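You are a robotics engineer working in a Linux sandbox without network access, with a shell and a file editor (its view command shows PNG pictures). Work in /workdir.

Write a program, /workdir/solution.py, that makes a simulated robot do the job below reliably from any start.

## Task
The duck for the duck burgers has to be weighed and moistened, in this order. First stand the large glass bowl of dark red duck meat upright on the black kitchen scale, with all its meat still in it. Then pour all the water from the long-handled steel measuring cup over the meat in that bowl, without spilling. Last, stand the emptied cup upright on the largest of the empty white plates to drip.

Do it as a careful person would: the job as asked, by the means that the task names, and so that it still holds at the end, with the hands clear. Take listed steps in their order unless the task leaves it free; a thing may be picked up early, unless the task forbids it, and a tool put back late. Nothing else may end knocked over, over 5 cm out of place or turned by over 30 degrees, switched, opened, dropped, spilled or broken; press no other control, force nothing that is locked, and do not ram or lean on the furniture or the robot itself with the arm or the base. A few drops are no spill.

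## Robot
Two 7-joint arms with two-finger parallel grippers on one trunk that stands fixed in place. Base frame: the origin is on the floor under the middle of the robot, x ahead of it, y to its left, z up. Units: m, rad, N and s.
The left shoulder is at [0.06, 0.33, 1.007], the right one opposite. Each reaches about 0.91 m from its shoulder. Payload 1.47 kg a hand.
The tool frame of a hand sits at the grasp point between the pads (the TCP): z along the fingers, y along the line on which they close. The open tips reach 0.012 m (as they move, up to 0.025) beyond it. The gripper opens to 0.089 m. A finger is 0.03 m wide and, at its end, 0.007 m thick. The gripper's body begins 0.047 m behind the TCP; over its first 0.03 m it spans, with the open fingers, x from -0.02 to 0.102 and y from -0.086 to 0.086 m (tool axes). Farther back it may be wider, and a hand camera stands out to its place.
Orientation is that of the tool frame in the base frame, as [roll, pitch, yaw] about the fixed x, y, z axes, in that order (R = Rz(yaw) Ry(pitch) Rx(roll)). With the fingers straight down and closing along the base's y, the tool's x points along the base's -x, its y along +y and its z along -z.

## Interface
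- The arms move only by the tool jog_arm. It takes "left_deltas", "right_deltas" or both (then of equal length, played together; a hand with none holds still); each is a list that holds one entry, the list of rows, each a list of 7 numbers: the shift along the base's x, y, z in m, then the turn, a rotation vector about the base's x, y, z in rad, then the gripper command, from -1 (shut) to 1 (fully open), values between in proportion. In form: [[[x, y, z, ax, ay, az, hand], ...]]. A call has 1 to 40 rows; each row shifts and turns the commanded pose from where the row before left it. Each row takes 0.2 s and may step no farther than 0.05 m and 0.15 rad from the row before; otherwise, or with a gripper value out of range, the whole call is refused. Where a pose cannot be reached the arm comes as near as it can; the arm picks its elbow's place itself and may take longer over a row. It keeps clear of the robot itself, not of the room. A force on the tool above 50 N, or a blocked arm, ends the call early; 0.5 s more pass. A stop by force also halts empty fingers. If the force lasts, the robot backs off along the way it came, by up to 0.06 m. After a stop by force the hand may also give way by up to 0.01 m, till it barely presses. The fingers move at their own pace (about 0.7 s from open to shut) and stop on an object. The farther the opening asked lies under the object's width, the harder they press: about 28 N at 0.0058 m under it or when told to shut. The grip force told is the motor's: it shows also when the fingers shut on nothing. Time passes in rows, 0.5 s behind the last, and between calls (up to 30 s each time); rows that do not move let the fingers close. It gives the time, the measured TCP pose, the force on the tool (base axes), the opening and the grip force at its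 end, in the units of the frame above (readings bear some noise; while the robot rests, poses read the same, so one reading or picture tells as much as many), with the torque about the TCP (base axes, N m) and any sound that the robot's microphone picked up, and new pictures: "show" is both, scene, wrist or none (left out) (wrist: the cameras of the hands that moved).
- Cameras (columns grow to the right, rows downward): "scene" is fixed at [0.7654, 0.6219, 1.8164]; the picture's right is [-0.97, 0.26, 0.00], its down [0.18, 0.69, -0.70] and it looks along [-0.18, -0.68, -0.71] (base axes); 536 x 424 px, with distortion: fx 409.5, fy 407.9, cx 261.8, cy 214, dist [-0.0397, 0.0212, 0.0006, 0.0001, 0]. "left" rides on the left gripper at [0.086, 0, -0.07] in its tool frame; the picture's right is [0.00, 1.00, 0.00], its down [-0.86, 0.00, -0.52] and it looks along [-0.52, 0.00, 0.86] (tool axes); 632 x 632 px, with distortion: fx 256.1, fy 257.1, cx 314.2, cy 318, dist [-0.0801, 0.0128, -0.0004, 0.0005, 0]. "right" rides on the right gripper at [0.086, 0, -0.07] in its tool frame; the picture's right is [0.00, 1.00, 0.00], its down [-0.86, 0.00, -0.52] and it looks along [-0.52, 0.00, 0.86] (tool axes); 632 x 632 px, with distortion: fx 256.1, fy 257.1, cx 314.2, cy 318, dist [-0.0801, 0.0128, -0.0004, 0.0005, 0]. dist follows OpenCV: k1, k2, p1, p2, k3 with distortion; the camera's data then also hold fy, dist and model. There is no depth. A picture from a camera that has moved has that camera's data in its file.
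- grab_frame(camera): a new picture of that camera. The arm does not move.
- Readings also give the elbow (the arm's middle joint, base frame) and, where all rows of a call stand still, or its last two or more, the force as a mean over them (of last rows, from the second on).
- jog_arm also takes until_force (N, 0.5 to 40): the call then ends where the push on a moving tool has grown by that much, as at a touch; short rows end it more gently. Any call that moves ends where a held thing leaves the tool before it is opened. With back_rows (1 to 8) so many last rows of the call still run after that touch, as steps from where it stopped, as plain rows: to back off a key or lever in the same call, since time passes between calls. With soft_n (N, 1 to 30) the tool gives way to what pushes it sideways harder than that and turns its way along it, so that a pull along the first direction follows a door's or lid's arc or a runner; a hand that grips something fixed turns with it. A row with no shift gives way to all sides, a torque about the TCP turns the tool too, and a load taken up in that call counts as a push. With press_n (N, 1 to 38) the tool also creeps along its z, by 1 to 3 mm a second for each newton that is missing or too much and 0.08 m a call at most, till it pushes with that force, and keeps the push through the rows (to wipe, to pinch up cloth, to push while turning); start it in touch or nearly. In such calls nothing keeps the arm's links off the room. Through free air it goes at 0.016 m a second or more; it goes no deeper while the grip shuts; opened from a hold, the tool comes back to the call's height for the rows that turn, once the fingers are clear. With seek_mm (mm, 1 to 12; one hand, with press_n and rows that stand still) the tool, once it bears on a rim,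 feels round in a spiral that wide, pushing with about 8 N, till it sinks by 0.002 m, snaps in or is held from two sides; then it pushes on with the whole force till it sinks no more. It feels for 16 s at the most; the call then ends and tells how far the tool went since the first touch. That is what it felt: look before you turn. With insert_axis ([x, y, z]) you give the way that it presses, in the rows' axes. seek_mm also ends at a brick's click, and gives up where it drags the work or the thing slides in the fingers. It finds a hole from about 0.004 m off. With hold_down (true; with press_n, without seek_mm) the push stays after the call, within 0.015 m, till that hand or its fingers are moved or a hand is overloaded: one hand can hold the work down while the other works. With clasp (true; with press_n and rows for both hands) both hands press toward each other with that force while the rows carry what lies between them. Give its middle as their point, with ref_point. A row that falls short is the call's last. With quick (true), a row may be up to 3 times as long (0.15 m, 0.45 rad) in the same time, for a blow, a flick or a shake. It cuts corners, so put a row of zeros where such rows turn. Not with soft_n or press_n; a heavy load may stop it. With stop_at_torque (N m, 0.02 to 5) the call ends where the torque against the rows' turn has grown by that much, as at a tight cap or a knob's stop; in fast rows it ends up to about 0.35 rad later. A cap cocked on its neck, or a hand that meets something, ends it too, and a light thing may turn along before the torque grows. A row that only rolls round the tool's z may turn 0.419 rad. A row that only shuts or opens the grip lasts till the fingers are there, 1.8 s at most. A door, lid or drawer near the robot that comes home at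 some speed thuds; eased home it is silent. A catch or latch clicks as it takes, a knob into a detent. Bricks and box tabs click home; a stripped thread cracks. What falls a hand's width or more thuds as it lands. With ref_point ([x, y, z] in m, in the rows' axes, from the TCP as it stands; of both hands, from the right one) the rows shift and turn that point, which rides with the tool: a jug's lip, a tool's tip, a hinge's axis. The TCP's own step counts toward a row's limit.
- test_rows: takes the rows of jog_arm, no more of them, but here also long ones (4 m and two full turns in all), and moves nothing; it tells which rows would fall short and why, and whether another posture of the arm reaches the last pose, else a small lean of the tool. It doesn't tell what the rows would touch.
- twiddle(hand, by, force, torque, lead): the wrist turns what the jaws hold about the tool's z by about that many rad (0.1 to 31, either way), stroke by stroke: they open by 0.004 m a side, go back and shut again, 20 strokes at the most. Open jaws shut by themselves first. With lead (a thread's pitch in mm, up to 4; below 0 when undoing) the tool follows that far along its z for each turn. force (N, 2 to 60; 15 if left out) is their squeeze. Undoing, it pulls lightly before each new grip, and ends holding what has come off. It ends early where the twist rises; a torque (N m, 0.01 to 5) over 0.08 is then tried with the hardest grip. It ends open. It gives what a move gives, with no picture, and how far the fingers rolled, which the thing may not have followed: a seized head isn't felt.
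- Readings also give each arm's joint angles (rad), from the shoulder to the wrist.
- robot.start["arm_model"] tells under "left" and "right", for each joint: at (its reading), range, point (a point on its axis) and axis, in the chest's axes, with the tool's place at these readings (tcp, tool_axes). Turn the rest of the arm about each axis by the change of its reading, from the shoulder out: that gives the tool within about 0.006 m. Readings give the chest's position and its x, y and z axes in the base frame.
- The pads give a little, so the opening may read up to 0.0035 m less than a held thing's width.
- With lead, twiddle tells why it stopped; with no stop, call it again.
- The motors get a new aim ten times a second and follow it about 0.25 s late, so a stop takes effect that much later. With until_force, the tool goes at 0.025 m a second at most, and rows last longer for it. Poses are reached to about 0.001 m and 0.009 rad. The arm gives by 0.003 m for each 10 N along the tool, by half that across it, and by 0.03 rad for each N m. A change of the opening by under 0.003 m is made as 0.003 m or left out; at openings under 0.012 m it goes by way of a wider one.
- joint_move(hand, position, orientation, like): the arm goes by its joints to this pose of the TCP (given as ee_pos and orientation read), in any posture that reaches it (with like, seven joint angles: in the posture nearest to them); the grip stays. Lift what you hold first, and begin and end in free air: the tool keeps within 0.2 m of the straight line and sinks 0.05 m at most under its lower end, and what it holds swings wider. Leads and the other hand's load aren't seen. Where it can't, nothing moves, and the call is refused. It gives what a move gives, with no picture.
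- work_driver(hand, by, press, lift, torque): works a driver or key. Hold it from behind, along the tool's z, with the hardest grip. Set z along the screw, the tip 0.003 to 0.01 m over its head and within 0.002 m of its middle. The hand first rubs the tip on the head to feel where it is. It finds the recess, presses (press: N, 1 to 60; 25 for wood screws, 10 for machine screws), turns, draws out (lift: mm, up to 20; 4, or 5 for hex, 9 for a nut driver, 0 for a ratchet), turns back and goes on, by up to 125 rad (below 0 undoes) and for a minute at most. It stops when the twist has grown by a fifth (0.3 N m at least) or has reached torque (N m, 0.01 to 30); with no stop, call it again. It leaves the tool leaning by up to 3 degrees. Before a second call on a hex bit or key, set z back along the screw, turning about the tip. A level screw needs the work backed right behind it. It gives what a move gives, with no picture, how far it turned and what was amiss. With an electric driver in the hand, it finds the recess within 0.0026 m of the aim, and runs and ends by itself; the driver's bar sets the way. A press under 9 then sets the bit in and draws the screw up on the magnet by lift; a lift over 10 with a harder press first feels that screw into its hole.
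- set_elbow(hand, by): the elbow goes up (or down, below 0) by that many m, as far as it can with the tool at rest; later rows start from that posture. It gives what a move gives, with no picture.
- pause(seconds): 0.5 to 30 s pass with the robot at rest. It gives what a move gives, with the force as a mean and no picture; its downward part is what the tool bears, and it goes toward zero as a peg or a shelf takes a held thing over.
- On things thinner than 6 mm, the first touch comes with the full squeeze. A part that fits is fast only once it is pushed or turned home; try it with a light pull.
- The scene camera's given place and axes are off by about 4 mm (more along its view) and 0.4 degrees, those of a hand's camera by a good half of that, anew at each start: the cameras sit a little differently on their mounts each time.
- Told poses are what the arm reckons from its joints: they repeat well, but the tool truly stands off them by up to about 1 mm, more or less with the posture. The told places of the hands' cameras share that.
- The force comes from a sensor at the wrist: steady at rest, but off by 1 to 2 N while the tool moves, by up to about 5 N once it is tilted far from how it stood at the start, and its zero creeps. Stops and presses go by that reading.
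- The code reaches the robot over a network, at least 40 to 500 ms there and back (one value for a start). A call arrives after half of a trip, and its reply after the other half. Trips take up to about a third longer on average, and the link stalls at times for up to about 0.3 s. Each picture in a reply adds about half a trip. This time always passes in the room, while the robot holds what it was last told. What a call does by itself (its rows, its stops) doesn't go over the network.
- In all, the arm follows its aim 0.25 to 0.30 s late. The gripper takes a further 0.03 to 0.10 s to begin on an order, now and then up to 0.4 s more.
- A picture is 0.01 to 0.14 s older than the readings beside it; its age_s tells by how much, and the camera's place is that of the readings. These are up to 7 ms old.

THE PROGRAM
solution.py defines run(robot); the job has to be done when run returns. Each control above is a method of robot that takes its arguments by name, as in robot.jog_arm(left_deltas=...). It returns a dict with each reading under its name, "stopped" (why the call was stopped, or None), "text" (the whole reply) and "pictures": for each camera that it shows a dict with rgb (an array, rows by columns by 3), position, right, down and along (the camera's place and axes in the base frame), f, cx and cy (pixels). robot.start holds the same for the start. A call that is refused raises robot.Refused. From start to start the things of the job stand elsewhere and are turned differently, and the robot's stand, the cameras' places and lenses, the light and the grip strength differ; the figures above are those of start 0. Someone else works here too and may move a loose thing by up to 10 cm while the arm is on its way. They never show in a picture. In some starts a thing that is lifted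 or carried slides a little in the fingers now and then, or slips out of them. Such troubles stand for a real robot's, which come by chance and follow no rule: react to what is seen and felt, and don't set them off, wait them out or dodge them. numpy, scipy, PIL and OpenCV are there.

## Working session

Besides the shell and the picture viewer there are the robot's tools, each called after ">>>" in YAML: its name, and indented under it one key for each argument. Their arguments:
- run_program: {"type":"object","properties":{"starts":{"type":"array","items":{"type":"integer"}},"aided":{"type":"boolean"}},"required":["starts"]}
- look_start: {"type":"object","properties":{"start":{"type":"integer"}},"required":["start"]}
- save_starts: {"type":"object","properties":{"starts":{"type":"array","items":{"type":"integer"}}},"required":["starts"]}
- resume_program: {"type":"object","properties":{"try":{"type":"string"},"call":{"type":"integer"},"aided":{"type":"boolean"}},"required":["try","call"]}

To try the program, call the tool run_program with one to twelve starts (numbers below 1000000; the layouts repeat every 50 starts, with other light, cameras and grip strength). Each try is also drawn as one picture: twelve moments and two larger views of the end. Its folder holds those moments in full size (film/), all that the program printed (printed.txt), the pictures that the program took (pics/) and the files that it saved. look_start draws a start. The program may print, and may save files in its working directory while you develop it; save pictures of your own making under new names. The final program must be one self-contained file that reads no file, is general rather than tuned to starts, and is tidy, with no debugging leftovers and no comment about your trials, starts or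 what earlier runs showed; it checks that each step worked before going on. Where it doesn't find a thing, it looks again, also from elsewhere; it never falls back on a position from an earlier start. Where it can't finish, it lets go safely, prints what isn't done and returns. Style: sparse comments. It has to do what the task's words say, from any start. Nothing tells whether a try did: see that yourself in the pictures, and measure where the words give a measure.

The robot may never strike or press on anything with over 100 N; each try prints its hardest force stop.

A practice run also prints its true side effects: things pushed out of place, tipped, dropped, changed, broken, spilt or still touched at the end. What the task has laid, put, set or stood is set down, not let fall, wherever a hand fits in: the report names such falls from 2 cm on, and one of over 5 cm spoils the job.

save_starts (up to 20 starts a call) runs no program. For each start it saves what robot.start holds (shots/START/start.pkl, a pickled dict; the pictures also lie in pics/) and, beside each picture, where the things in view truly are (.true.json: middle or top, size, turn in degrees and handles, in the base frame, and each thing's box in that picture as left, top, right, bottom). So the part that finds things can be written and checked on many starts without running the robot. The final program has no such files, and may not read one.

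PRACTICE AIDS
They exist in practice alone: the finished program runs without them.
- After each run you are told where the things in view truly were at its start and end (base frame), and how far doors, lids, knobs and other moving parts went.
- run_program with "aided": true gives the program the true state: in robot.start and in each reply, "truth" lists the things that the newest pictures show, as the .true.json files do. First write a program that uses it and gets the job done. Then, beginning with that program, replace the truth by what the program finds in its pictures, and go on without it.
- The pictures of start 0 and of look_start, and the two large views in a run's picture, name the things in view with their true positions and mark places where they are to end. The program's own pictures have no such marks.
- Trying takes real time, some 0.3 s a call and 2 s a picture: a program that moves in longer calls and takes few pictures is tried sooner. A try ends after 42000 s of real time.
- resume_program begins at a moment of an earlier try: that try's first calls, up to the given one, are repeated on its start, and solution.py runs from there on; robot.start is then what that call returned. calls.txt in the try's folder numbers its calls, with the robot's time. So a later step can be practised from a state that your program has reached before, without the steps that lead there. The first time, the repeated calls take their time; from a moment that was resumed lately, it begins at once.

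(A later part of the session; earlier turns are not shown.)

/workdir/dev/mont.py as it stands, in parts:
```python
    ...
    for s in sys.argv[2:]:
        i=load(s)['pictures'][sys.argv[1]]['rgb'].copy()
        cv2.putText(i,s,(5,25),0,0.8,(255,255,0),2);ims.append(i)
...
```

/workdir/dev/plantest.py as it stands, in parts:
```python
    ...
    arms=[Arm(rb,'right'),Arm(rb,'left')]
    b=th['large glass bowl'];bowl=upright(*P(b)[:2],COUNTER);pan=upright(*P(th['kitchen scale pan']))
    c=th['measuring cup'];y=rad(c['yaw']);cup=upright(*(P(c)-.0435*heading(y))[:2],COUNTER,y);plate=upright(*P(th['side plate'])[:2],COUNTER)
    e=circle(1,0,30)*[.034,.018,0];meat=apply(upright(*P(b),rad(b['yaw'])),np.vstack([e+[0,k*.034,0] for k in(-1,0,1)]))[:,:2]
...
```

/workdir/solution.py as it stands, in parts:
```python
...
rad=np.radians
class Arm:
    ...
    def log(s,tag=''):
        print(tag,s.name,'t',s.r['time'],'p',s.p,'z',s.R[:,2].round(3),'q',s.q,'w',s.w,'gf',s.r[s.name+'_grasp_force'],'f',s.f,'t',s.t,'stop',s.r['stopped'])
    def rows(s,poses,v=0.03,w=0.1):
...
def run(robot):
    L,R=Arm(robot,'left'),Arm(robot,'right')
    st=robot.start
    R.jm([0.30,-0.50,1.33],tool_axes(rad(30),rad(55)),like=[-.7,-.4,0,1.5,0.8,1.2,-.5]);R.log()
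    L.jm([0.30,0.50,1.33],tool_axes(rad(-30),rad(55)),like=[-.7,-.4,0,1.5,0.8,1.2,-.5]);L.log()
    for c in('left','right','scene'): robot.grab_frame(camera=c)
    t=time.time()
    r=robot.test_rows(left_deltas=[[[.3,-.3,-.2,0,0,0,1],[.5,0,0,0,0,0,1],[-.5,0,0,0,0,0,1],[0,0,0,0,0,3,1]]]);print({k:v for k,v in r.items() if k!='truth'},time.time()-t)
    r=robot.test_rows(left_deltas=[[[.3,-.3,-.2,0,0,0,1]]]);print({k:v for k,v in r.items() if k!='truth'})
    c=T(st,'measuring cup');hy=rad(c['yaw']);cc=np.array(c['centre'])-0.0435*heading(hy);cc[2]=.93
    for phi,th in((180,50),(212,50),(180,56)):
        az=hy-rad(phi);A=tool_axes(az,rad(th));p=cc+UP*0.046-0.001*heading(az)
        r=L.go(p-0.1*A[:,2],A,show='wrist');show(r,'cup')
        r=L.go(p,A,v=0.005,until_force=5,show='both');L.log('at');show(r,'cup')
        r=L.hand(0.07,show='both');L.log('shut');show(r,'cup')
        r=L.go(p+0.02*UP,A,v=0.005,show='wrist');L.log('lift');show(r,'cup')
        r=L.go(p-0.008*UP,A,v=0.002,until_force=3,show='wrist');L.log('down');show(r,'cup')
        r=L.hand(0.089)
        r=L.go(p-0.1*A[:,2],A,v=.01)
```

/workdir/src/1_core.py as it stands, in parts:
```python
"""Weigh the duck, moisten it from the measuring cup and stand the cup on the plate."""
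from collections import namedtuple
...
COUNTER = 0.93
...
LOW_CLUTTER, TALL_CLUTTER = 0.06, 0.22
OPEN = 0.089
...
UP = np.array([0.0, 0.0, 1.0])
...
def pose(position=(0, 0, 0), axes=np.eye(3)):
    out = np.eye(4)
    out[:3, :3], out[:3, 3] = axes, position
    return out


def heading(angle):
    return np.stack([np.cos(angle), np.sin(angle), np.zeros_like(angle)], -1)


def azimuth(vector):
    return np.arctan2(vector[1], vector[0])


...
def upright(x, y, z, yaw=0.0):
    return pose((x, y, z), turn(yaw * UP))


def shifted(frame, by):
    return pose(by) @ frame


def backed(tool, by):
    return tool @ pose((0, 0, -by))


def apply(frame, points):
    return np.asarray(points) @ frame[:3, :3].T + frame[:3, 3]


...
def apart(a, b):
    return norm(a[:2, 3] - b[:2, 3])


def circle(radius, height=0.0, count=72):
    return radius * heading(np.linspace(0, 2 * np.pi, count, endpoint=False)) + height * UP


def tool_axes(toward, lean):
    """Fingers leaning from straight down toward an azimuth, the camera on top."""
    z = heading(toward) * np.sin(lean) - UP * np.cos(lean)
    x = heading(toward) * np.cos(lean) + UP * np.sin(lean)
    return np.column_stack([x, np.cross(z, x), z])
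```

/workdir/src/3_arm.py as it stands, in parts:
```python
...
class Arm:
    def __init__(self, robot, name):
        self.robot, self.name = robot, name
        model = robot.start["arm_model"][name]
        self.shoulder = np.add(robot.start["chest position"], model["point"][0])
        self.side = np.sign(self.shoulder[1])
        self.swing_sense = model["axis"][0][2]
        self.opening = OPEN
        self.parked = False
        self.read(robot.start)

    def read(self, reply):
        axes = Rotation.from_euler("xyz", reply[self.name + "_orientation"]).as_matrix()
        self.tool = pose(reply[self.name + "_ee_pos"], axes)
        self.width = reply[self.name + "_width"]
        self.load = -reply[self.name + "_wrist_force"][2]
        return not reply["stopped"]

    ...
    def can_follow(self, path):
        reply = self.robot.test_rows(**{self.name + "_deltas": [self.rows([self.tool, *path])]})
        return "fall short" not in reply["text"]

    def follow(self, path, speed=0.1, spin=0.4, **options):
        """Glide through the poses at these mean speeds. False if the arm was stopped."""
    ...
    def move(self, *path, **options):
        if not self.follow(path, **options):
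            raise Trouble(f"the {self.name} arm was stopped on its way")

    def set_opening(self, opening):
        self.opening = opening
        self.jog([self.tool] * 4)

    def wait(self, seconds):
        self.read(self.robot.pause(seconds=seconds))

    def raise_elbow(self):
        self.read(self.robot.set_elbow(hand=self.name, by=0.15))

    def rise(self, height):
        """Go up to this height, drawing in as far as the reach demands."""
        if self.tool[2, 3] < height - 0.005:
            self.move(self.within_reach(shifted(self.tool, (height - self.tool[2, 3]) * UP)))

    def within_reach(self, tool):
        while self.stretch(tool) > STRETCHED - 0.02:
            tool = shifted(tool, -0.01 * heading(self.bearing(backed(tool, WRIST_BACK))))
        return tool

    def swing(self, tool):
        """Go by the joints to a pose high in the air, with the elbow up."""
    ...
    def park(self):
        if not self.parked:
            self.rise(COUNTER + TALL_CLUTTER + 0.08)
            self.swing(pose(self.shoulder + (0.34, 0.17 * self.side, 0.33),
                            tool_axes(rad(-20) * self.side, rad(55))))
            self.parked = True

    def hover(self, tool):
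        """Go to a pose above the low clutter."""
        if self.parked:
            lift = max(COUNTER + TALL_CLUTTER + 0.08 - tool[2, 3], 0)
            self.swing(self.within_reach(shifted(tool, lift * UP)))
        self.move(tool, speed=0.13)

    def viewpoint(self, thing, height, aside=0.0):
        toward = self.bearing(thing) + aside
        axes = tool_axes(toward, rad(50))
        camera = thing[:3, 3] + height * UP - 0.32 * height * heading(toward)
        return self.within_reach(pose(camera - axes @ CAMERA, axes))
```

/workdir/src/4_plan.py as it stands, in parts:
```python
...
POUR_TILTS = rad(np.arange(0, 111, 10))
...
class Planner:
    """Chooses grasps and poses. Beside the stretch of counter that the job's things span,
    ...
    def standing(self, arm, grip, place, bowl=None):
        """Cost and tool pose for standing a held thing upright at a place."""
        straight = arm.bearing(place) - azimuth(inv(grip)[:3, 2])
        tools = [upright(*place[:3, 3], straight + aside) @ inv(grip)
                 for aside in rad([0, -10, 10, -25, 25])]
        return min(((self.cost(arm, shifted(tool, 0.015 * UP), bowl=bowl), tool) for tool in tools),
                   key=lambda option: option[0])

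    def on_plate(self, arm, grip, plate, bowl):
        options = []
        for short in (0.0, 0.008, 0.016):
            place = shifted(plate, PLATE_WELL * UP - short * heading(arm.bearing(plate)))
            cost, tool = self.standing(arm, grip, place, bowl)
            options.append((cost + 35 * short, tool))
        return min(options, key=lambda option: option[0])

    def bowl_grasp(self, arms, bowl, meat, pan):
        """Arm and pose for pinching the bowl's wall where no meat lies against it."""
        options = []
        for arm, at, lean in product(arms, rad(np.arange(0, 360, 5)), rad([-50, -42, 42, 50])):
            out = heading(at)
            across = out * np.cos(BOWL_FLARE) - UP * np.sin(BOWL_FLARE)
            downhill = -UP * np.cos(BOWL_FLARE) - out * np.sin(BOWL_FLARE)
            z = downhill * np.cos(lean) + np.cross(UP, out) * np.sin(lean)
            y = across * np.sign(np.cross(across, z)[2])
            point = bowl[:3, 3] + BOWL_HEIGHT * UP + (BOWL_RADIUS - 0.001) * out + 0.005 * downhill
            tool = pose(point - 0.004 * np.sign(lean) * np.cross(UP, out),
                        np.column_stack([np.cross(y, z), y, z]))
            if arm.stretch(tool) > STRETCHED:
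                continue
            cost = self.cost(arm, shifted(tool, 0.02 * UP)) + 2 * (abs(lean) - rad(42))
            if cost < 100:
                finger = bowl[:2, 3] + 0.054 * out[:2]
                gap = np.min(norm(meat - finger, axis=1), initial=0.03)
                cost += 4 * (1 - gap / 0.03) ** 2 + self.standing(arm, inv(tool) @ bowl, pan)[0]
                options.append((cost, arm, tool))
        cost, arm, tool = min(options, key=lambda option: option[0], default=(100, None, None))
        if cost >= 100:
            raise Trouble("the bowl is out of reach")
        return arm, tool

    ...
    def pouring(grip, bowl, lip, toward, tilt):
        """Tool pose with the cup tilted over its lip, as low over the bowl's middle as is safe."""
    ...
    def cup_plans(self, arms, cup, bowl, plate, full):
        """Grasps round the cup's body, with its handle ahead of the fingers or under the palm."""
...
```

```bash
cd /workdir && df -h . | tail -1 && cat > src/5_job.py <<'E'
# The job

class Job:
    def __init__(self, robot):
        self.robot = robot
        self.arms = [Arm(robot, "right"), Arm(robot, "left")]
        self.arm = self.arms[0]
        self.places = {}
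        self.grip = None

    def pictures(self, *cameras):
        return [self.robot.grab_frame(camera=name)["pictures"][name] for name in cameras or [self.arm.name]]

    def use(self, arm):
        for other in self.arms:
            if other is not arm:
                other.park()
        self.arm = arm

    def survey(self):
        arm = self.arm
        self.use(arm)
        arm.rise(COUNTER + TALL_CLUTTER + 0.08)
        arm.swing(pose(arm.shoulder + (0.4, -0.24 * arm.side, 0.3), tool_axes(rad(-15) * arm.side, rad(50))))
        pictures = self.pictures("right", "left", "scene")
        for name in ("bowl", "scale", "cup", "plate"):
            self.places[name] = find(name, pictures)

    def inspect(self, name, height=0.29):
        self.arm.hover(self.arm.viewpoint(self.places[name], height))
        pictures = self.pictures()
        self.places[name] = find(name, pictures)
        return pictures

    def approach(self, name, grasp):
        arm = self.arm
        hold = inv(self.places[name]) @ grasp
        arm.move(shifted(backed(grasp, 0.05), 0.015 * UP))
        arm.raise_elbow()
        for final in (False, True):
            before, now = self.places[name], find(name, self.pictures())
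            self.places[name] = now
            if apart(before, now) > 0.008:
                print("MOVED", name, final)
                arm.move(shifted(backed(grasp, 0.05), 0.015 * UP))
                return False
            if not final:
                arm.move(backed(now @ hold, 0.035), now @ hold, speed=0.03, until_force=6)
        return True

    def lift(self, name, opening):
        arm = self.arm
        arm.wait(0.5)
        free = arm.load
        arm.set_opening(opening)
        self.grip = inv(arm.tool) @ self.places[name]
        arm.move(shifted(arm.tool, 0.018 * UP), speed=0.025)
        arm.wait(0.5)
        print("weight", name, arm.load - free, arm.width)
        self.pictures()

    def set_down(self, tool, opening):
        arm = self.arm
        arm.move(shifted(tool, 0.018 * UP), speed=0.06)
        self.pictures()
        arm.follow([shifted(tool, -0.008 * UP)], speed=0.008, until_force=3.5)
        arm.set_opening(opening)
        arm.move(backed(arm.tool, 0.035), shifted(backed(arm.tool, 0.06), 0.02 * UP), speed=0.05)

    def weigh(self):
        while True:
            pictures = self.inspect("bowl")
            arm, grasp = self.planner.bowl_grasp(self.arms[:1], self.places["bowl"], meat_points(pictures), self.places["scale"])
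            arm.opening = 0.03
            if self.approach("bowl", grasp):
                break
        self.lift("bowl", 0)
        arm.rise(grasp[2, 3] + 0.08)
        tool = self.planner.standing(arm, self.grip, self.places["scale"])[1]
        arm.move(arm.within_reach(shifted(tool, 0.062 * UP)))
        self.places["scale"] = find("scale", self.pictures("right", "left", "scene"))
        self.set_down(self.planner.standing(arm, self.grip, self.places["scale"])[1], 0.03)
        arm.opening = OPEN
        self.inspect("bowl")

    def pour(self):
        places = self.places
        while True:
            pictures = self.inspect("cup")
            places["plate"] = find("plate", pictures)
            plan = self.planner.cup_plans(self.arms, places["cup"], places["bowl"], places["plate"], True)[0]
            arm = plan.arm
            print("plan", arm.name, plan.cost, np.degrees([azimuth(plan.grasp[:3, 2]), plan.lip, plan.toward]))
            self.use(arm)
            arm.hover(shifted(backed(plan.grasp, 0.05), 0.1 * UP))
            if self.approach("cup", plan.grasp):
                break
        self.lift("cup", 0.06)
        path = [self.planner.pouring(self.grip, places["bowl"], plan.lip, plan.toward, t) for t in POUR_TILTS]
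        print("can", arm.can_follow([shifted(arm.tool, 0.09 * UP), *path]))
        arm.rise(path[0][2, 3] + 0.005)
        self.pictures()
        arm.move(shifted(path[0], 0.005 * UP), speed=0.07)
        self.pictures("right", "left", "scene")
        for a, b, spin in ((0, 3, 0.25), (3, 6, 0.14), (6, 9, 0.14), (9, 12, 0.18)):
            arm.move(*path[a:b], spin=spin)
            self.pictures()
        arm.wait(2)
        arm.move(*path[::-1], spin=0.45)
        tool = self.planner.on_plate(arm, self.grip, places["plate"], places["bowl"])[1]
        places["plate"] = find("plate", self.pictures())
        arm.move(arm.within_reach(shifted(tool, (arm.tool[2, 3] - tool[2, 3]) * UP)))
        places["plate"] = find("plate", self.pictures("right", "left", "scene"))
        self.set_down(self.planner.on_plate(arm, self.grip, places["plate"], places["bowl"])[1], OPEN)
        self.inspect("cup")


def run(robot):
    job = Job(robot)
    job.survey()
    job.planner = Planner(job.places.values())
    job.weigh()
    job.pour()
    job.survey()
E
cat > dev/log_tail.py <<'E'


import pickle, traceback
_NAMES={'bowl':'large glass bowl','scale':'kitchen scale pan','cup':'measuring cup','plate':'side plate'}
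_TRUTH={}
def _true_pose(name,t):
    c=np.array(t.get('centre',t.get('top')))
    if name=='cup':
        y=rad(t['yaw']);return upright(*(c-.0435*heading(y)-.026*UP),y)
    if name=='bowl': return upright(*(c-.038*UP))
    if name=='plate': return upright(c[0],c[1],COUNTER)
    return upright(*c)
class _Spy:
    def __init__(s,robot):
        s.robot=robot;s.start=robot.start;s.Refused=robot.Refused;s.meta=[];s.n=0;s.last=robot.start;s.shown={};s.note(robot.start)
    def note(s,r):
        for t in r.get('truth',[]):
            for k,v in _NAMES.items():
                if t['name']==v: _TRUTH[k]=t
    def __getattr__(s,m):
        def call(**k):
            s.n+=1
            r=getattr(s.robot,m)(**k);s.note(r)
            if m=='grab_frame':
                tag='/'.join(f.name for f in traceback.extract_stack()[-6:-2] if f.name not in('run','_run','<module>'))
                s.meta.append(dict(tag=tag,camera=k['camera'],truth=dict(_TRUTH),state={a:b for a,b in s.last.items() if a not in('pictures','text','truth','arm_model')}))
                print('  pic',len(s.meta)-1,k['camera'],tag)
            elif m=='test_rows': print('  test',r['text'])
            else:
                s.last=r;a=k.get('hand') or ('left' if 'left_deltas' in k else 'right' if 'right_deltas' in k else s.a);s.a=a
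                o=f"  {r['time']} {m[:5]} {a[0]} p{np.round(r[a+'_ee_pos'],3).tolist()} q{np.round(r[a+'_joint angles'],1).tolist()} e{r[a+'_elbow'][2]:.2f} w{r[a+'_width']} g{r[a+'_grasp_force']} f{r[a+'_wrist_force']}".replace(', ',' ')
                T=pose(r[a+'_ee_pos'],Rotation.from_euler('xyz',r[a+'_orientation']).as_matrix())
                for n,t in _TRUTH.items():
                    v=(t.get('centre',t.get('top'))[:2 if n=='plate' else 3],t.get('tilt') or 0)
                    if s.shown.get(n)!=v:
                        s.shown[n]=v;o+=f" |{n}{v[0]} t{v[1]}".replace(', ',' ')
                        if r[a+'_grasp_force']>5: o+=f" in{(apply(inv(T),t.get('centre',t.get('top')))*1000).round().astype(int).tolist()}"
                if r['stopped']: o+=' STOP '+r['stopped'][:110]
                o+=''.join(f' {x}={r[x]}' for x in r if 'sound' in x or 'hear' in x or 'short' in x)
                print(o)
            return r
        return call
_run=run
def run(robot):
    spy=_Spy(robot)
    try: _run(spy)
    except Trouble as e: print('TROUBLE',e);print(spy.last['text']);[spy.grab_frame(camera=c) for c in('left','right','scene')]
    finally:
        pickle.dump(spy.meta,open('meta.pkl','wb'));print(' '*2000)
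E
cat > dev/aided.py <<'E'
def find(name,pictures,near=None): return _true_pose(name,_TRUTH[name])
def meat_points(pictures):
    b=_TRUTH['bowl'];e=circle(1,0,30)*[.034,.018,0]
    return apply(upright(*b['centre'],rad(b['yaw'])),np.vstack([e+[0,k*.034,0] for k in(-1,0,1)]))[:,:2]
E
python3 - <<'E'
p='/workdir/src/4_plan.py';s=open(p).read()
s=s.replace("cost += 4 * (1 - gap / 0.03) ** 2 + self.standing(arm, inv(tool) @ bowl, pan)[0]","cost += 4 * (1 - gap / 0.03) ** 2 + self.standing(arm, inv(tool) @ bowl, pan)[0]\n                cost -= 0.3 * np.cos(at - azimuth(pan[:3, 3] - bowl[:3, 3]))")
open(p,'w').write(s)
E
cat src/1_core.py dev/aided.py src/3_arm.py src/4_plan.py src/5_job.py dev/log_tail.py > solution.py; python3 -c "import solution"
```

```text
/dev/vda        252G  1.7G   80G   3% /
```

>>> run_program:
  starts: [1,2,4,8]
  aided: true

```text
start 1: the program ran to its end; ended at 165 s after 79 calls; force stops 0; side effects: none; picture: runs/008_start1/film.png
truly, at the start (base frame, m): large glass bowl middle [0.77, -0.219, 0.968], turned 90.0 degrees; kitchen scale pan top [0.467, 0.265, 0.948], turned 90.0 degrees; measuring cup middle [0.421, 0.014, 0.956], turned -42.0 degrees; side plate top [0.7, 0.11, 0.936], turned 90.0 degrees; tomato ketchup bottle flip lid middle [0.415, 0.44, 1.13], turned to -0.0 degrees (shut 0.0, open 150.0); tomato ketchup bottle middle [0.415, 0.44, 1.028], turned 90.0 degrees; kitchen scale middle [0.485, 0.265, 0.939], turned 90.0 degrees; kitchen scale tare button middle [0.571, 0.32, 0.949], slid to -0.0 (shut 0.0, open 0.002); half burger wrapper middle [0.536, -0.679, 0.947], its own corners [[0.534, -0.663, 0.934], [0.544, -0.667, 0.936], [0.549, -0.711, 0.93], [0.542, -0.713, 0.93]],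 39% lying open; mild mustard bottle middle [0.41, 0.54, 1.022], turned 90.0 degrees; beef burger half middle [0.539, -0.703, 0.948]
truly, at the end (base frame, m): large glass bowl middle [0.466, 0.262, 0.986], turned 154.0 degrees; kitchen scale pan top [0.467, 0.265, 0.948], turned 90.0 degrees; measuring cup middle [0.744, 0.111, 0.962], turned 2.0 degrees; side plate top [0.7, 0.11, 0.936], turned 90.0 degrees; duck meat piece middle [0.45, 0.231, 0.991]; duck meat piece middle [0.482, 0.292, 0.989]; duck meat piece middle [0.465, 0.262, 0.966]; tomato ketchup bottle flip lid middle [0.415, 0.44, 1.13], turned to -0.0 degrees (shut 0.0, open 150.0); kitchen scale middle [0.485, 0.265, 0.939], turned 90.0 degrees; kitchen scale tare button middle [0.571, 0.32, 0.949], slid to -0.0 (shut 0.0, open 0.002); side plate middle [0.7, 0.11, 0.94], turned 90.0 degrees; processor start key middle [0.726, -0.599, 1.044], slid to -0.0 (shut 0.0, open 0.002); half burger wrapper middle [0.536, -0.679, 0.947], its own corners [[0.534, -0.663, 0.934], [0.544, -0.667, 0.936], [0.549, -0.711, 0.93], [0.542, -0.713, 0.93]], 39% lying open
truly, parts that move: tomato ketchup bottle flip lid turns from 0 (shut) to 150 (open) degrees: -0 at the start, -0 to -0 on the way, -0 at the end; kitchen scale tare button slides from 0 (shut) to 2 (open) mm: -0 at the start, -0 to -0 on the way, -0 at the end; scoop thumb lever turns from 0 (shut) to 12 (open) degrees: -0 at the start, -0 to -0 on the way, -0 at the end; processor start key slides from 0 (shut) to 2 (open) mm: -0 at the start, -0 to -0 on the way, -0 at the end
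0.661 0.123 1.043] q[-0.5 0.2 0.8 2.0 -0.4 0.2 0.3] e1.29 w0.0883 g0.1 f[-0.3 -0.5 -0.6]
  158.2 jog_a l p[0.318 0.106 1.109] q[0.1 -1.3 0.4 2.8 0.9 0.8 -0.6] e1.14 w0.0883 g0.1 f[-0.4 -0.5 -0.7]
  pic 29 left pour/inspect
  161.3 jog_a l p[0.318 0.106 1.23] q[0.0 -1.1 0.3 2.4 0.7 1.1 -0.6] e1.18 w0.0883 g0.0 f[-0.6 -0.4 -0.5]
  163.5 joint l p[0.46 0.09 1.308] q[0.4 -0.5 0.2 1.9 -0.2 0.9 0.4] e1.29 w0.0883 g0.0 f[-0.3 -0.4 -0.1]
  pic 30 right survey
  pic 31 left survey
  pic 32 scene survey

start 2: the program ran to its end; ended at 122 s after 76 calls; force stops 0; side effects: none; picture: runs/008_start2/film.png
truly, at the start (base frame, m): large glass bowl middle [0.781, -0.168, 0.968], turned -177.0 degrees; kitchen scale pan top [0.467, 0.265, 0.948], turned 90.0 degrees; measuring cup middle [0.458, 0.033, 0.956], turned 53.0 degrees; side plate top [0.659, 0.033, 0.936], turned -179.0 degrees; tomato ketchup bottle flip lid middle [0.415, 0.44, 1.13], turned to -0.0 degrees (shut 0.0, open 150.0); kitchen scale middle [0.485, 0.265, 0.939], turned 90.0 degrees; tomato ketchup bottle middle [0.415, 0.44, 1.028], turned 90.0 degrees; kitchen scale tare button middle [0.571, 0.32, 0.949], slid to -0.0 (shut 0.0, open 0.002); side plate middle [0.659, 0.033, 0.94], turned -179.0 degrees
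truly, at the end (base frame, m): large glass bowl middle [0.462, 0.261, 0.986], turned -73.0 degrees; kitchen scale pan top [0.467, 0.265, 0.948], turned 90.0 degrees; measuring cup middle [0.691, 0.049, 0.962], turned 31.0 degrees; side plate top [0.659, 0.033, 0.936], turned -179.0 degrees; tomato ketchup bottle flip lid middle [0.415, 0.44, 1.13], turned to -0.0 degrees (shut 0.0, open 150.0); tomato ketchup bottle middle [0.415, 0.44, 1.028], turned 90.0 degrees; mild mustard bottle middle [0.41, 0.54, 1.022], turned 90.0 degrees; glass herb bowl middle [0.485, -0.2, 0.958], turned 90.0 degrees; duck fat piece middle [0.592, -0.213, 0.967]; salt shaker middle [0.41, 0.64, 0.974], turned 90.0 degrees; pepper mill middle [0.41, 0.72, 1.02], turned 90.0 degrees; small glass bowl middle [0.618, -0.22, 0.956], turned 90.0 degrees; duck fat piece middle [0.644, -0.226, 0.962]; duck fat piece middle [0.617, -0.218, 0.947]; tongs middle [0.48, 0.656, 0.945], turned 90.0 degrees; duck meat piece middle [0.494, 0.272, 0.991]
truly, parts that move: tomato ketchup bottle flip lid turns from 0 (shut) to 150 (open) degrees: -0 at the start, -0 to -0 on the way, -0 at the end; kitchen scale tare button slides from 0 (shut) to 2 (open) mm: -0 at the start, -0 to -0 on the way, -0 at the end; scoop thumb lever turns from 0 (shut) to 12 (open) degrees: -0 at the start, -0 to -0 on the way, -0 at the end
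 p[0.62 0.009 1.035] q[0.6 0.2 -0.0 2.1 0.0 0.0 -0.0] e1.29 w0.0887 g0.1 f[0.0 -0.3 0.3]
  117.9 jog_a r p[0.361 -0.064 1.109] q[0.7 -0.9 0.1 2.7 0.1 0.4 -0.1] e1.24 w0.0887 g0.1 f[-0.1 -0.2 0.4]
  pic 29 right pour/inspect
  120.3 jog_a r p[0.361 -0.065 1.23] q[0.6 -0.8 0.1 2.4 0.1 0.7 -0.1] e1.25 w0.0887 g0.0 f[0.2 -0.4 0.2]
  121.6 joint r p[0.461 -0.09 1.307] q[0.4 -0.5 0.2 1.9 -0.2 0.9 0.4] e1.29 w0.0887 g0.1 f[0.1 -0.5 0.3]
  pic 30 right survey
  pic 31 left survey
  pic 32 scene survey

start 4: the program ran to its end; ended at 134 s after 79 calls; force stops 0; side effects: none; picture: runs/008_start4/film.png
truly, at the start (base frame, m): large glass bowl middle [0.77, -0.119, 0.968], turned 90.0 degrees; kitchen scale pan top [0.467, 0.365, 0.948], turned 90.0 degrees; measuring cup middle [0.452, 0.135, 0.956], turned -8.0 degrees; side plate top [0.681, 0.07, 0.936], turned 0.0 degrees; half burger wrapper middle [0.536, -0.579, 0.947], its own corners [[0.534, -0.564, 0.934], [0.544, -0.567, 0.936], [0.548, -0.611, 0.93], [0.542, -0.613, 0.93]], 39% lying open; beef burger half middle [0.539, -0.604, 0.948]; beef burger half middle [0.54, -0.638, 0.948]; half burger wrapper middle [0.541, -0.664, 0.946], its own corners [[0.54, -0.682, 0.93], [0.536, -0.678, 0.93], [0.533, -0.629, 0.93], [0.537, -0.628, 0.93]], 41% lying open; tomato ketchup bottle flip lid middle [0.415, 0.54, 1.13], turned to -0.0 degrees (shut 0.0, open 150.0); processor start key middle [0.725, -0.499, 1.044], slid to -0.0 (shut 0.0, open 0.002); kitchen scale middle [0.485, 0.365, 0.939], turned 90.0 degrees; processor pulse key middle [0.743, -0.529, 1.044], slid to -0.0 (shut 0.0, open 0.002); processor stop key middle [0.761, -0.559, 1.044], slid to -0.0 (shut 0.0,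 open 0.002); tomato ketchup bottle middle [0.415, 0.54, 1.028], turned 90.0 degrees; glass herb bowl middle [0.485, -0.1, 0.958], turned 90.0 degrees
truly, at the end (base frame, m): large glass bowl middle [0.465, 0.361, 0.986], turned 147.0 degrees; kitchen scale pan top [0.467, 0.365, 0.948], turned 90.0 degrees; measuring cup middle [0.724, 0.067, 0.962], turned -4.0 degrees; side plate top [0.681, 0.07, 0.936], turned 0.0 degrees; duck meat piece middle [0.446, 0.332, 0.991]; glass herb bowl middle [0.485, -0.1, 0.958], turned 90.0 degrees; duck fat piece middle [0.592, -0.113, 0.967]; half burger wrapper middle [0.536, -0.579, 0.947], its own corners [[0.534, -0.564, 0.934], [0.544, -0.567, 0.936], [0.548, -0.611, 0.93], [0.542, -0.613, 0.93]], 39% lying open; beef burger half middle [0.539, -0.604, 0.948]; side plate middle [0.681, 0.07, 0.94], turned 0.0 degrees; duck meat piece middle [0.465, 0.361, 0.966]; beef burger half middle [0.54, -0.638, 0.948]; duck meat piece middle [0.486, 0.388, 0.989]; processor start key middle [0.725, -0.499, 1.044], slid to -0.0 (shut 0.0, open 0.002); small glass bowl middle [0.618, -0.12, 0.956], turned 90.0 degrees; half burger wrapper middle [0.541, -0.664, 0.946], its own corners [[0.54, -0.682, 0.93], [0.536, -0.678, 0.93], [0.533, -0.629, 0.93], [0.537, -0.628, 0.93]], 41% lying open
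truly, parts that move: tomato ketchup bottle flip lid turns from 0 (shut) to 150 (open) degrees: -0 at the start, -0 to -0 on the way, -0 at the end; processor start key slides from 0 (shut) to 2 (open) mm: -0 at the start, -0 to -0 on the way, -0 at the end; processor pulse key slides from 0 (shut) to 2 (open) mm: -0 at the start, -0 to -0 on the way, -0 at the end; processor stop key slides from 0 (shut) to 2 (open) mm: -0 at the start, -0 to -0 on the way, -0 at the end; kitchen scale tare button slides from 0 (shut) to 2 (open) mm: -0 at the start, -0 to -0 on the way, -0 at the end; scoop thumb lever turns from 0 (shut) to 12 (open) degrees: -0 at the start, -0 to -0 on the way, -0 at the end
jog_a l p[0.642 0.086 1.042] q[-0.1 0.1 0.5 2.1 -0.1 0.2 0.1] e1.29 w0.0889 g0.1 f[1.7 0.0 0.0]
  129.0 jog_a l p[0.326 0.186 1.109] q[0.2 -1.4 0.2 2.9 0.5 0.8 -0.4] e1.11 w0.0889 g0.0 f[1.9 0.0 0.1]
  pic 29 left pour/inspect
  131.3 jog_a l p[0.325 0.186 1.23] q[0.1 -1.2 0.1 2.5 0.4 1.0 -0.3] e1.16 w0.0889 g0.0 f[2.0 0.2 -0.1]
  133.8 joint l p[0.46 0.09 1.307] q[0.4 -0.5 0.2 1.9 -0.2 0.9 0.4] e1.29 w0.0889 g0.0 f[1.7 -0.1 0.4]
  pic 30 right survey
  pic 31 left survey
  pic 32 scene survey

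start 8: the program ran to its end; ended at 28 s after 22 calls; force stops 0; side effects: none; picture: runs/008_start8/film.png
truly, at the start (base frame, m): large glass bowl middle [0.941, -0.257, 0.968], turned -92.0 degrees; kitchen scale pan top [0.617, 0.215, 0.948], turned 90.0 degrees; measuring cup middle [0.572, -0.006, 0.956], turned -104.0 degrees; side plate top [0.85, 0.06, 0.936], turned 90.0 degrees; tomato ketchup bottle flip lid middle [0.565, 0.39, 1.13], turned to -0.0 degrees (shut 0.0, open 150.0); half burger wrapper middle [0.686, -0.729, 0.947], its own corners [[0.684, -0.714, 0.934], [0.694, -0.717, 0.936], [0.698, -0.761, 0.93], [0.692, -0.763, 0.93]], 39% lying open
truly, at the end (base frame, m): large glass bowl middle [0.915, -0.306, 0.968], turned -93.0 degrees; kitchen scale pan top [0.617, 0.215, 0.948], turned 90.0 degrees; measuring cup middle [0.572, -0.006, 0.956], turned -104.0 degrees; side plate top [0.85, 0.06, 0.936], turned 90.0 degrees; duck meat piece middle [0.882, -0.294, 0.971]; duck meat piece middle [0.949, -0.305, 0.973]; duck meat piece middle [0.915, -0.304, 0.948]; square portion cup middle [0.966, -0.399, 0.952], turned 98.0 degrees; duck fat piece middle [0.794, -0.276, 0.962]; small glass bowl middle [0.768, -0.27, 0.956], turned 90.0 degrees; duck fat piece middle [0.767, -0.268, 0.947]; duck fat piece middle [0.742, -0.263, 0.967]; portion scoop middle [0.779, -0.394, 0.942], turned 97.0 degrees; scoop thumb lever middle [0.744, -0.368, 0.949], turned to -0.0 degrees (shut 0.0, open 12.0); food pusher middle [1.098, -0.247, 1.019], turned 86.0 degrees; processor lid middle [1.15, -0.251, 0.999], turned 86.0 degrees
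truly, parts that move: tomato ketchup bottle flip lid turns from 0 (shut) to 150 (open) degrees: -0 at the start, -0 to -0 on the way, -0 at the end; scoop thumb lever turns from 0 (shut) to 12 (open) degrees: -0 at the start, -0 to -0 on the way, -0 at the end
angles: [0.154, 0.824, -0.244, 0.983, 0.15, 0.429, 0.483]
right_elbow: [0.309, -0.305, 1.1689]
right joints allow a turn about the tool's z of: [2.793, -4.014]
chest position: [0.0001, 0.0001, 1.007]
chest axes: [[1.0, 0.0, 0.0], [0.0, 1.0, 0.0], [0.0, 0.0, 1.0]]
stopped in row 5 (right hand): the held thing left the tool; the commanded pose is now the measured one
  pic 7 left _run_module_as_main/_run_code
  pic 8 right _run_module_as_main/_run_code
  pic 9 scene _run_module_as_main/_run_code
```

```bash
cd /workdir && ls && cat src/1_core.py && cat src/3_arm.py
```

```text
dev
pics
runs
shots
solution.py
src
start0
"""Weigh the duck, moisten it from the measuring cup and stand the cup on the plate."""
from collections import namedtuple
from itertools import product

import cv2
import numpy as np
from numpy import radians as rad
from numpy.linalg import inv, norm
from scipy import ndimage
from scipy.optimize import least_squares
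from scipy.spatial.transform import Rotation

COUNTER = 0.93
BOWL_RADIUS, BOWL_HEIGHT, BOWL_FLARE = 0.0755, 0.075, rad(20)
CUP_RADIUS, CUP_HEIGHT, HANDLE_END, HANDLE_WIDTH = 0.039, 0.052, 0.126, 0.016
PLATE_RADIUS, PLATE_HEIGHT, PLATE_WELL = 0.099, 0.019, 0.006
SCALE_LENGTH, SCALE_WIDTH, SCALE_HEIGHT, PAN_OFFSET = 0.22, 0.17, 0.018, 0.018
LOW_CLUTTER, TALL_CLUTTER = 0.06, 0.22

OPEN = 0.089
CAMERA = np.array([0.086, 0.0, -0.07])
WRIST_BACK, WRIST_SIDE = 0.2465, 0.076
FOLDED, STRETCHED = 0.16, 0.643
UP = np.array([0.0, 0.0, 1.0])


class Trouble(Exception):
    """A step did not work."""


# Geometry. A pose is a 4 x 4 matrix; a thing's origin is the middle of its foot.

def pose(position=(0, 0, 0), axes=np.eye(3)):
    out = np.eye(4)
    out[:3, :3], out[:3, 3] = axes, position
    return out


def heading(angle):
    return np.stack([np.cos(angle), np.sin(angle), np.zeros_like(angle)], -1)


def azimuth(vector):
    return np.arctan2(vector[1], vector[0])


def wrap(angle):
    return (angle + np.pi) % (2 * np.pi) - np.pi


def turn(vector):
    return Rotation.from_rotvec(vector).as_matrix()


def upright(x, y, z, yaw=0.0):
    return pose((x, y, z), turn(yaw * UP))


def shifted(frame, by):
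    return pose(by) @ frame


def backed(tool, by):
    return tool @ pose((0, 0, -by))


def apply(frame, points):
    return np.asarray(points) @ frame[:3, :3].T + frame[:3, 3]


def difference(a, b):
    """Shift and rotation vector from pose a to pose b."""
    return b[:3, 3] - a[:3, 3], Rotation.from_matrix(b[:3, :3] @ a[:3, :3].T).as_rotvec()


def between(a, b, share):
    shift, spin = difference(a, b)
    return pose(a[:3, 3] + share * shift, turn(share * spin) @ a[:3, :3])


def apart(a, b):
    return norm(a[:2, 3] - b[:2, 3])


def circle(radius, height=0.0, count=72):
    return radius * heading(np.linspace(0, 2 * np.pi, count, endpoint=False)) + height * UP


def tool_axes(toward, lean):
    """Fingers leaning from straight down toward an azimuth, the camera on top."""
    z = heading(toward) * np.sin(lean) - UP * np.cos(lean)
    x = heading(toward) * np.cos(lean) + UP * np.sin(lean)
    return np.column_stack([x, np.cross(z, x), z])


# Motion

class Arm:
    def __init__(self, robot, name):
        self.robot, self.name = robot, name
        model = robot.start["arm_model"][name]
        self.shoulder = np.add(robot.start["chest position"], model["point"][0])
        self.side = np.sign(self.shoulder[1])
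        self.swing_sense = model["axis"][0][2]
        self.opening = OPEN
        self.parked = False
        self.read(robot.start)

    def read(self, reply):
        axes = Rotation.from_euler("xyz", reply[self.name + "_orientation"]).as_matrix()
        self.tool = pose(reply[self.name + "_ee_pos"], axes)
        self.width = reply[self.name + "_width"]
        self.load = -reply[self.name + "_wrist_force"][2]
        return not reply["stopped"]

    def bearing(self, thing):
        return azimuth(thing[:3, 3] - self.shoulder)

    def stretch(self, tool):
        """Least distance from shoulder to wrist with the tool at this pose."""
        span = backed(tool, WRIST_BACK)[:3, 3] - self.shoulder
        along = span @ tool[:3, 2]
        return np.hypot(along, np.sqrt(span @ span - along ** 2) - WRIST_SIDE)

    def rows(self, poses):
        grip = 2 * self.opening / OPEN - 1
        return [[*np.concatenate(difference(a, b)).tolist(), grip] for a, b in zip(poses, poses[1:])]

    def jog(self, poses, **options):
        return self.read(self.robot.jog_arm(**{self.name + "_deltas": [self.rows(poses)]}, **options))

    def can_follow(self, path):
        reply = self.robot.test_rows(**{self.name + "_deltas": [self.rows([self.tool, *path])]})
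        return "fall short" not in reply["text"]

    def follow(self, path, speed=0.1, spin=0.4, **options):
        """Glide through the poses at these mean speeds. False if the arm was stopped."""
        self.parked = False
        path = [self.tool, *path]
        steps = [difference(a, b) for a, b in zip(path, path[1:])]
        times = np.cumsum([0] + [max(norm(s) / speed, norm(t) / spin, 1e-3) for s, t in steps])
        calls = int(np.ceil(times[-1] / 7.6))
        count = max(2, int(np.ceil(times[-1] / calls / 0.2)))
        ease = (1 - np.cos(np.pi * np.arange(1, count + 1) / count)) / 2
        for call in range(calls):
            places = np.interp((call + ease) / calls * times[-1], times, np.arange(len(path)))
            places = np.minimum(places, len(path) - 1 - 1e-9)
            poses = [between(path[int(i)], path[int(i) + 1], i % 1) for i in places]
            if not self.jog([self.tool, *poses, poses[-1]], **options):
                return False
            shift, twist = difference(self.tool, poses[-1])
            if norm(shift) > 0.012 or norm(twist) > 0.09:
                raise Trouble(f"the {self.name} arm fell short of its aim")
        return True

    def move(self, *path, **options):
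        if not self.follow(path, **options):
            raise Trouble(f"the {self.name} arm was stopped on its way")

    def set_opening(self, opening):
        self.opening = opening
        self.jog([self.tool] * 4)

    def wait(self, seconds):
        self.read(self.robot.pause(seconds=seconds))

    def raise_elbow(self):
        self.read(self.robot.set_elbow(hand=self.name, by=0.15))

    def rise(self, height):
        """Go up to this height, drawing in as far as the reach demands."""
        if self.tool[2, 3] < height - 0.005:
            self.move(self.within_reach(shifted(self.tool, (height - self.tool[2, 3]) * UP)))

    def within_reach(self, tool):
        while self.stretch(tool) > STRETCHED - 0.02:
            tool = shifted(tool, -0.01 * heading(self.bearing(backed(tool, WRIST_BACK))))
        return tool

    def swing(self, tool):
        """Go by the joints to a pose high in the air, with the elbow up."""
        swing = self.swing_sense * self.bearing(backed(tool, WRIST_BACK))
        self.parked = False
        if not self.read(self.robot.joint_move(
                hand=self.name, position=tool[:3, 3].tolist(),
                orientation=Rotation.from_matrix(tool[:3, :3]).as_euler("xyz").tolist(),
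                like=[float(swing), -0.3, 0.0, 1.7, 0.0, 1.0, 0.0])):
            raise Trouble(f"the {self.name} arm was stopped on its way")

    def park(self):
        if not self.parked:
            self.rise(COUNTER + TALL_CLUTTER + 0.08)
            self.swing(pose(self.shoulder + (0.34, 0.17 * self.side, 0.33),
                            tool_axes(rad(-20) * self.side, rad(55))))
            self.parked = True

    def hover(self, tool):
        """Go to a pose above the low clutter."""
        if self.parked:
            lift = max(COUNTER + TALL_CLUTTER + 0.08 - tool[2, 3], 0)
            self.swing(self.within_reach(shifted(tool, lift * UP)))
        self.move(tool, speed=0.13)

    def viewpoint(self, thing, height, aside=0.0):
        toward = self.bearing(thing) + aside
        axes = tool_axes(toward, rad(50))
        camera = thing[:3, 3] + height * UP - 0.32 * height * heading(toward)
        return self.within_reach(pose(camera - axes @ CAMERA, axes))
```

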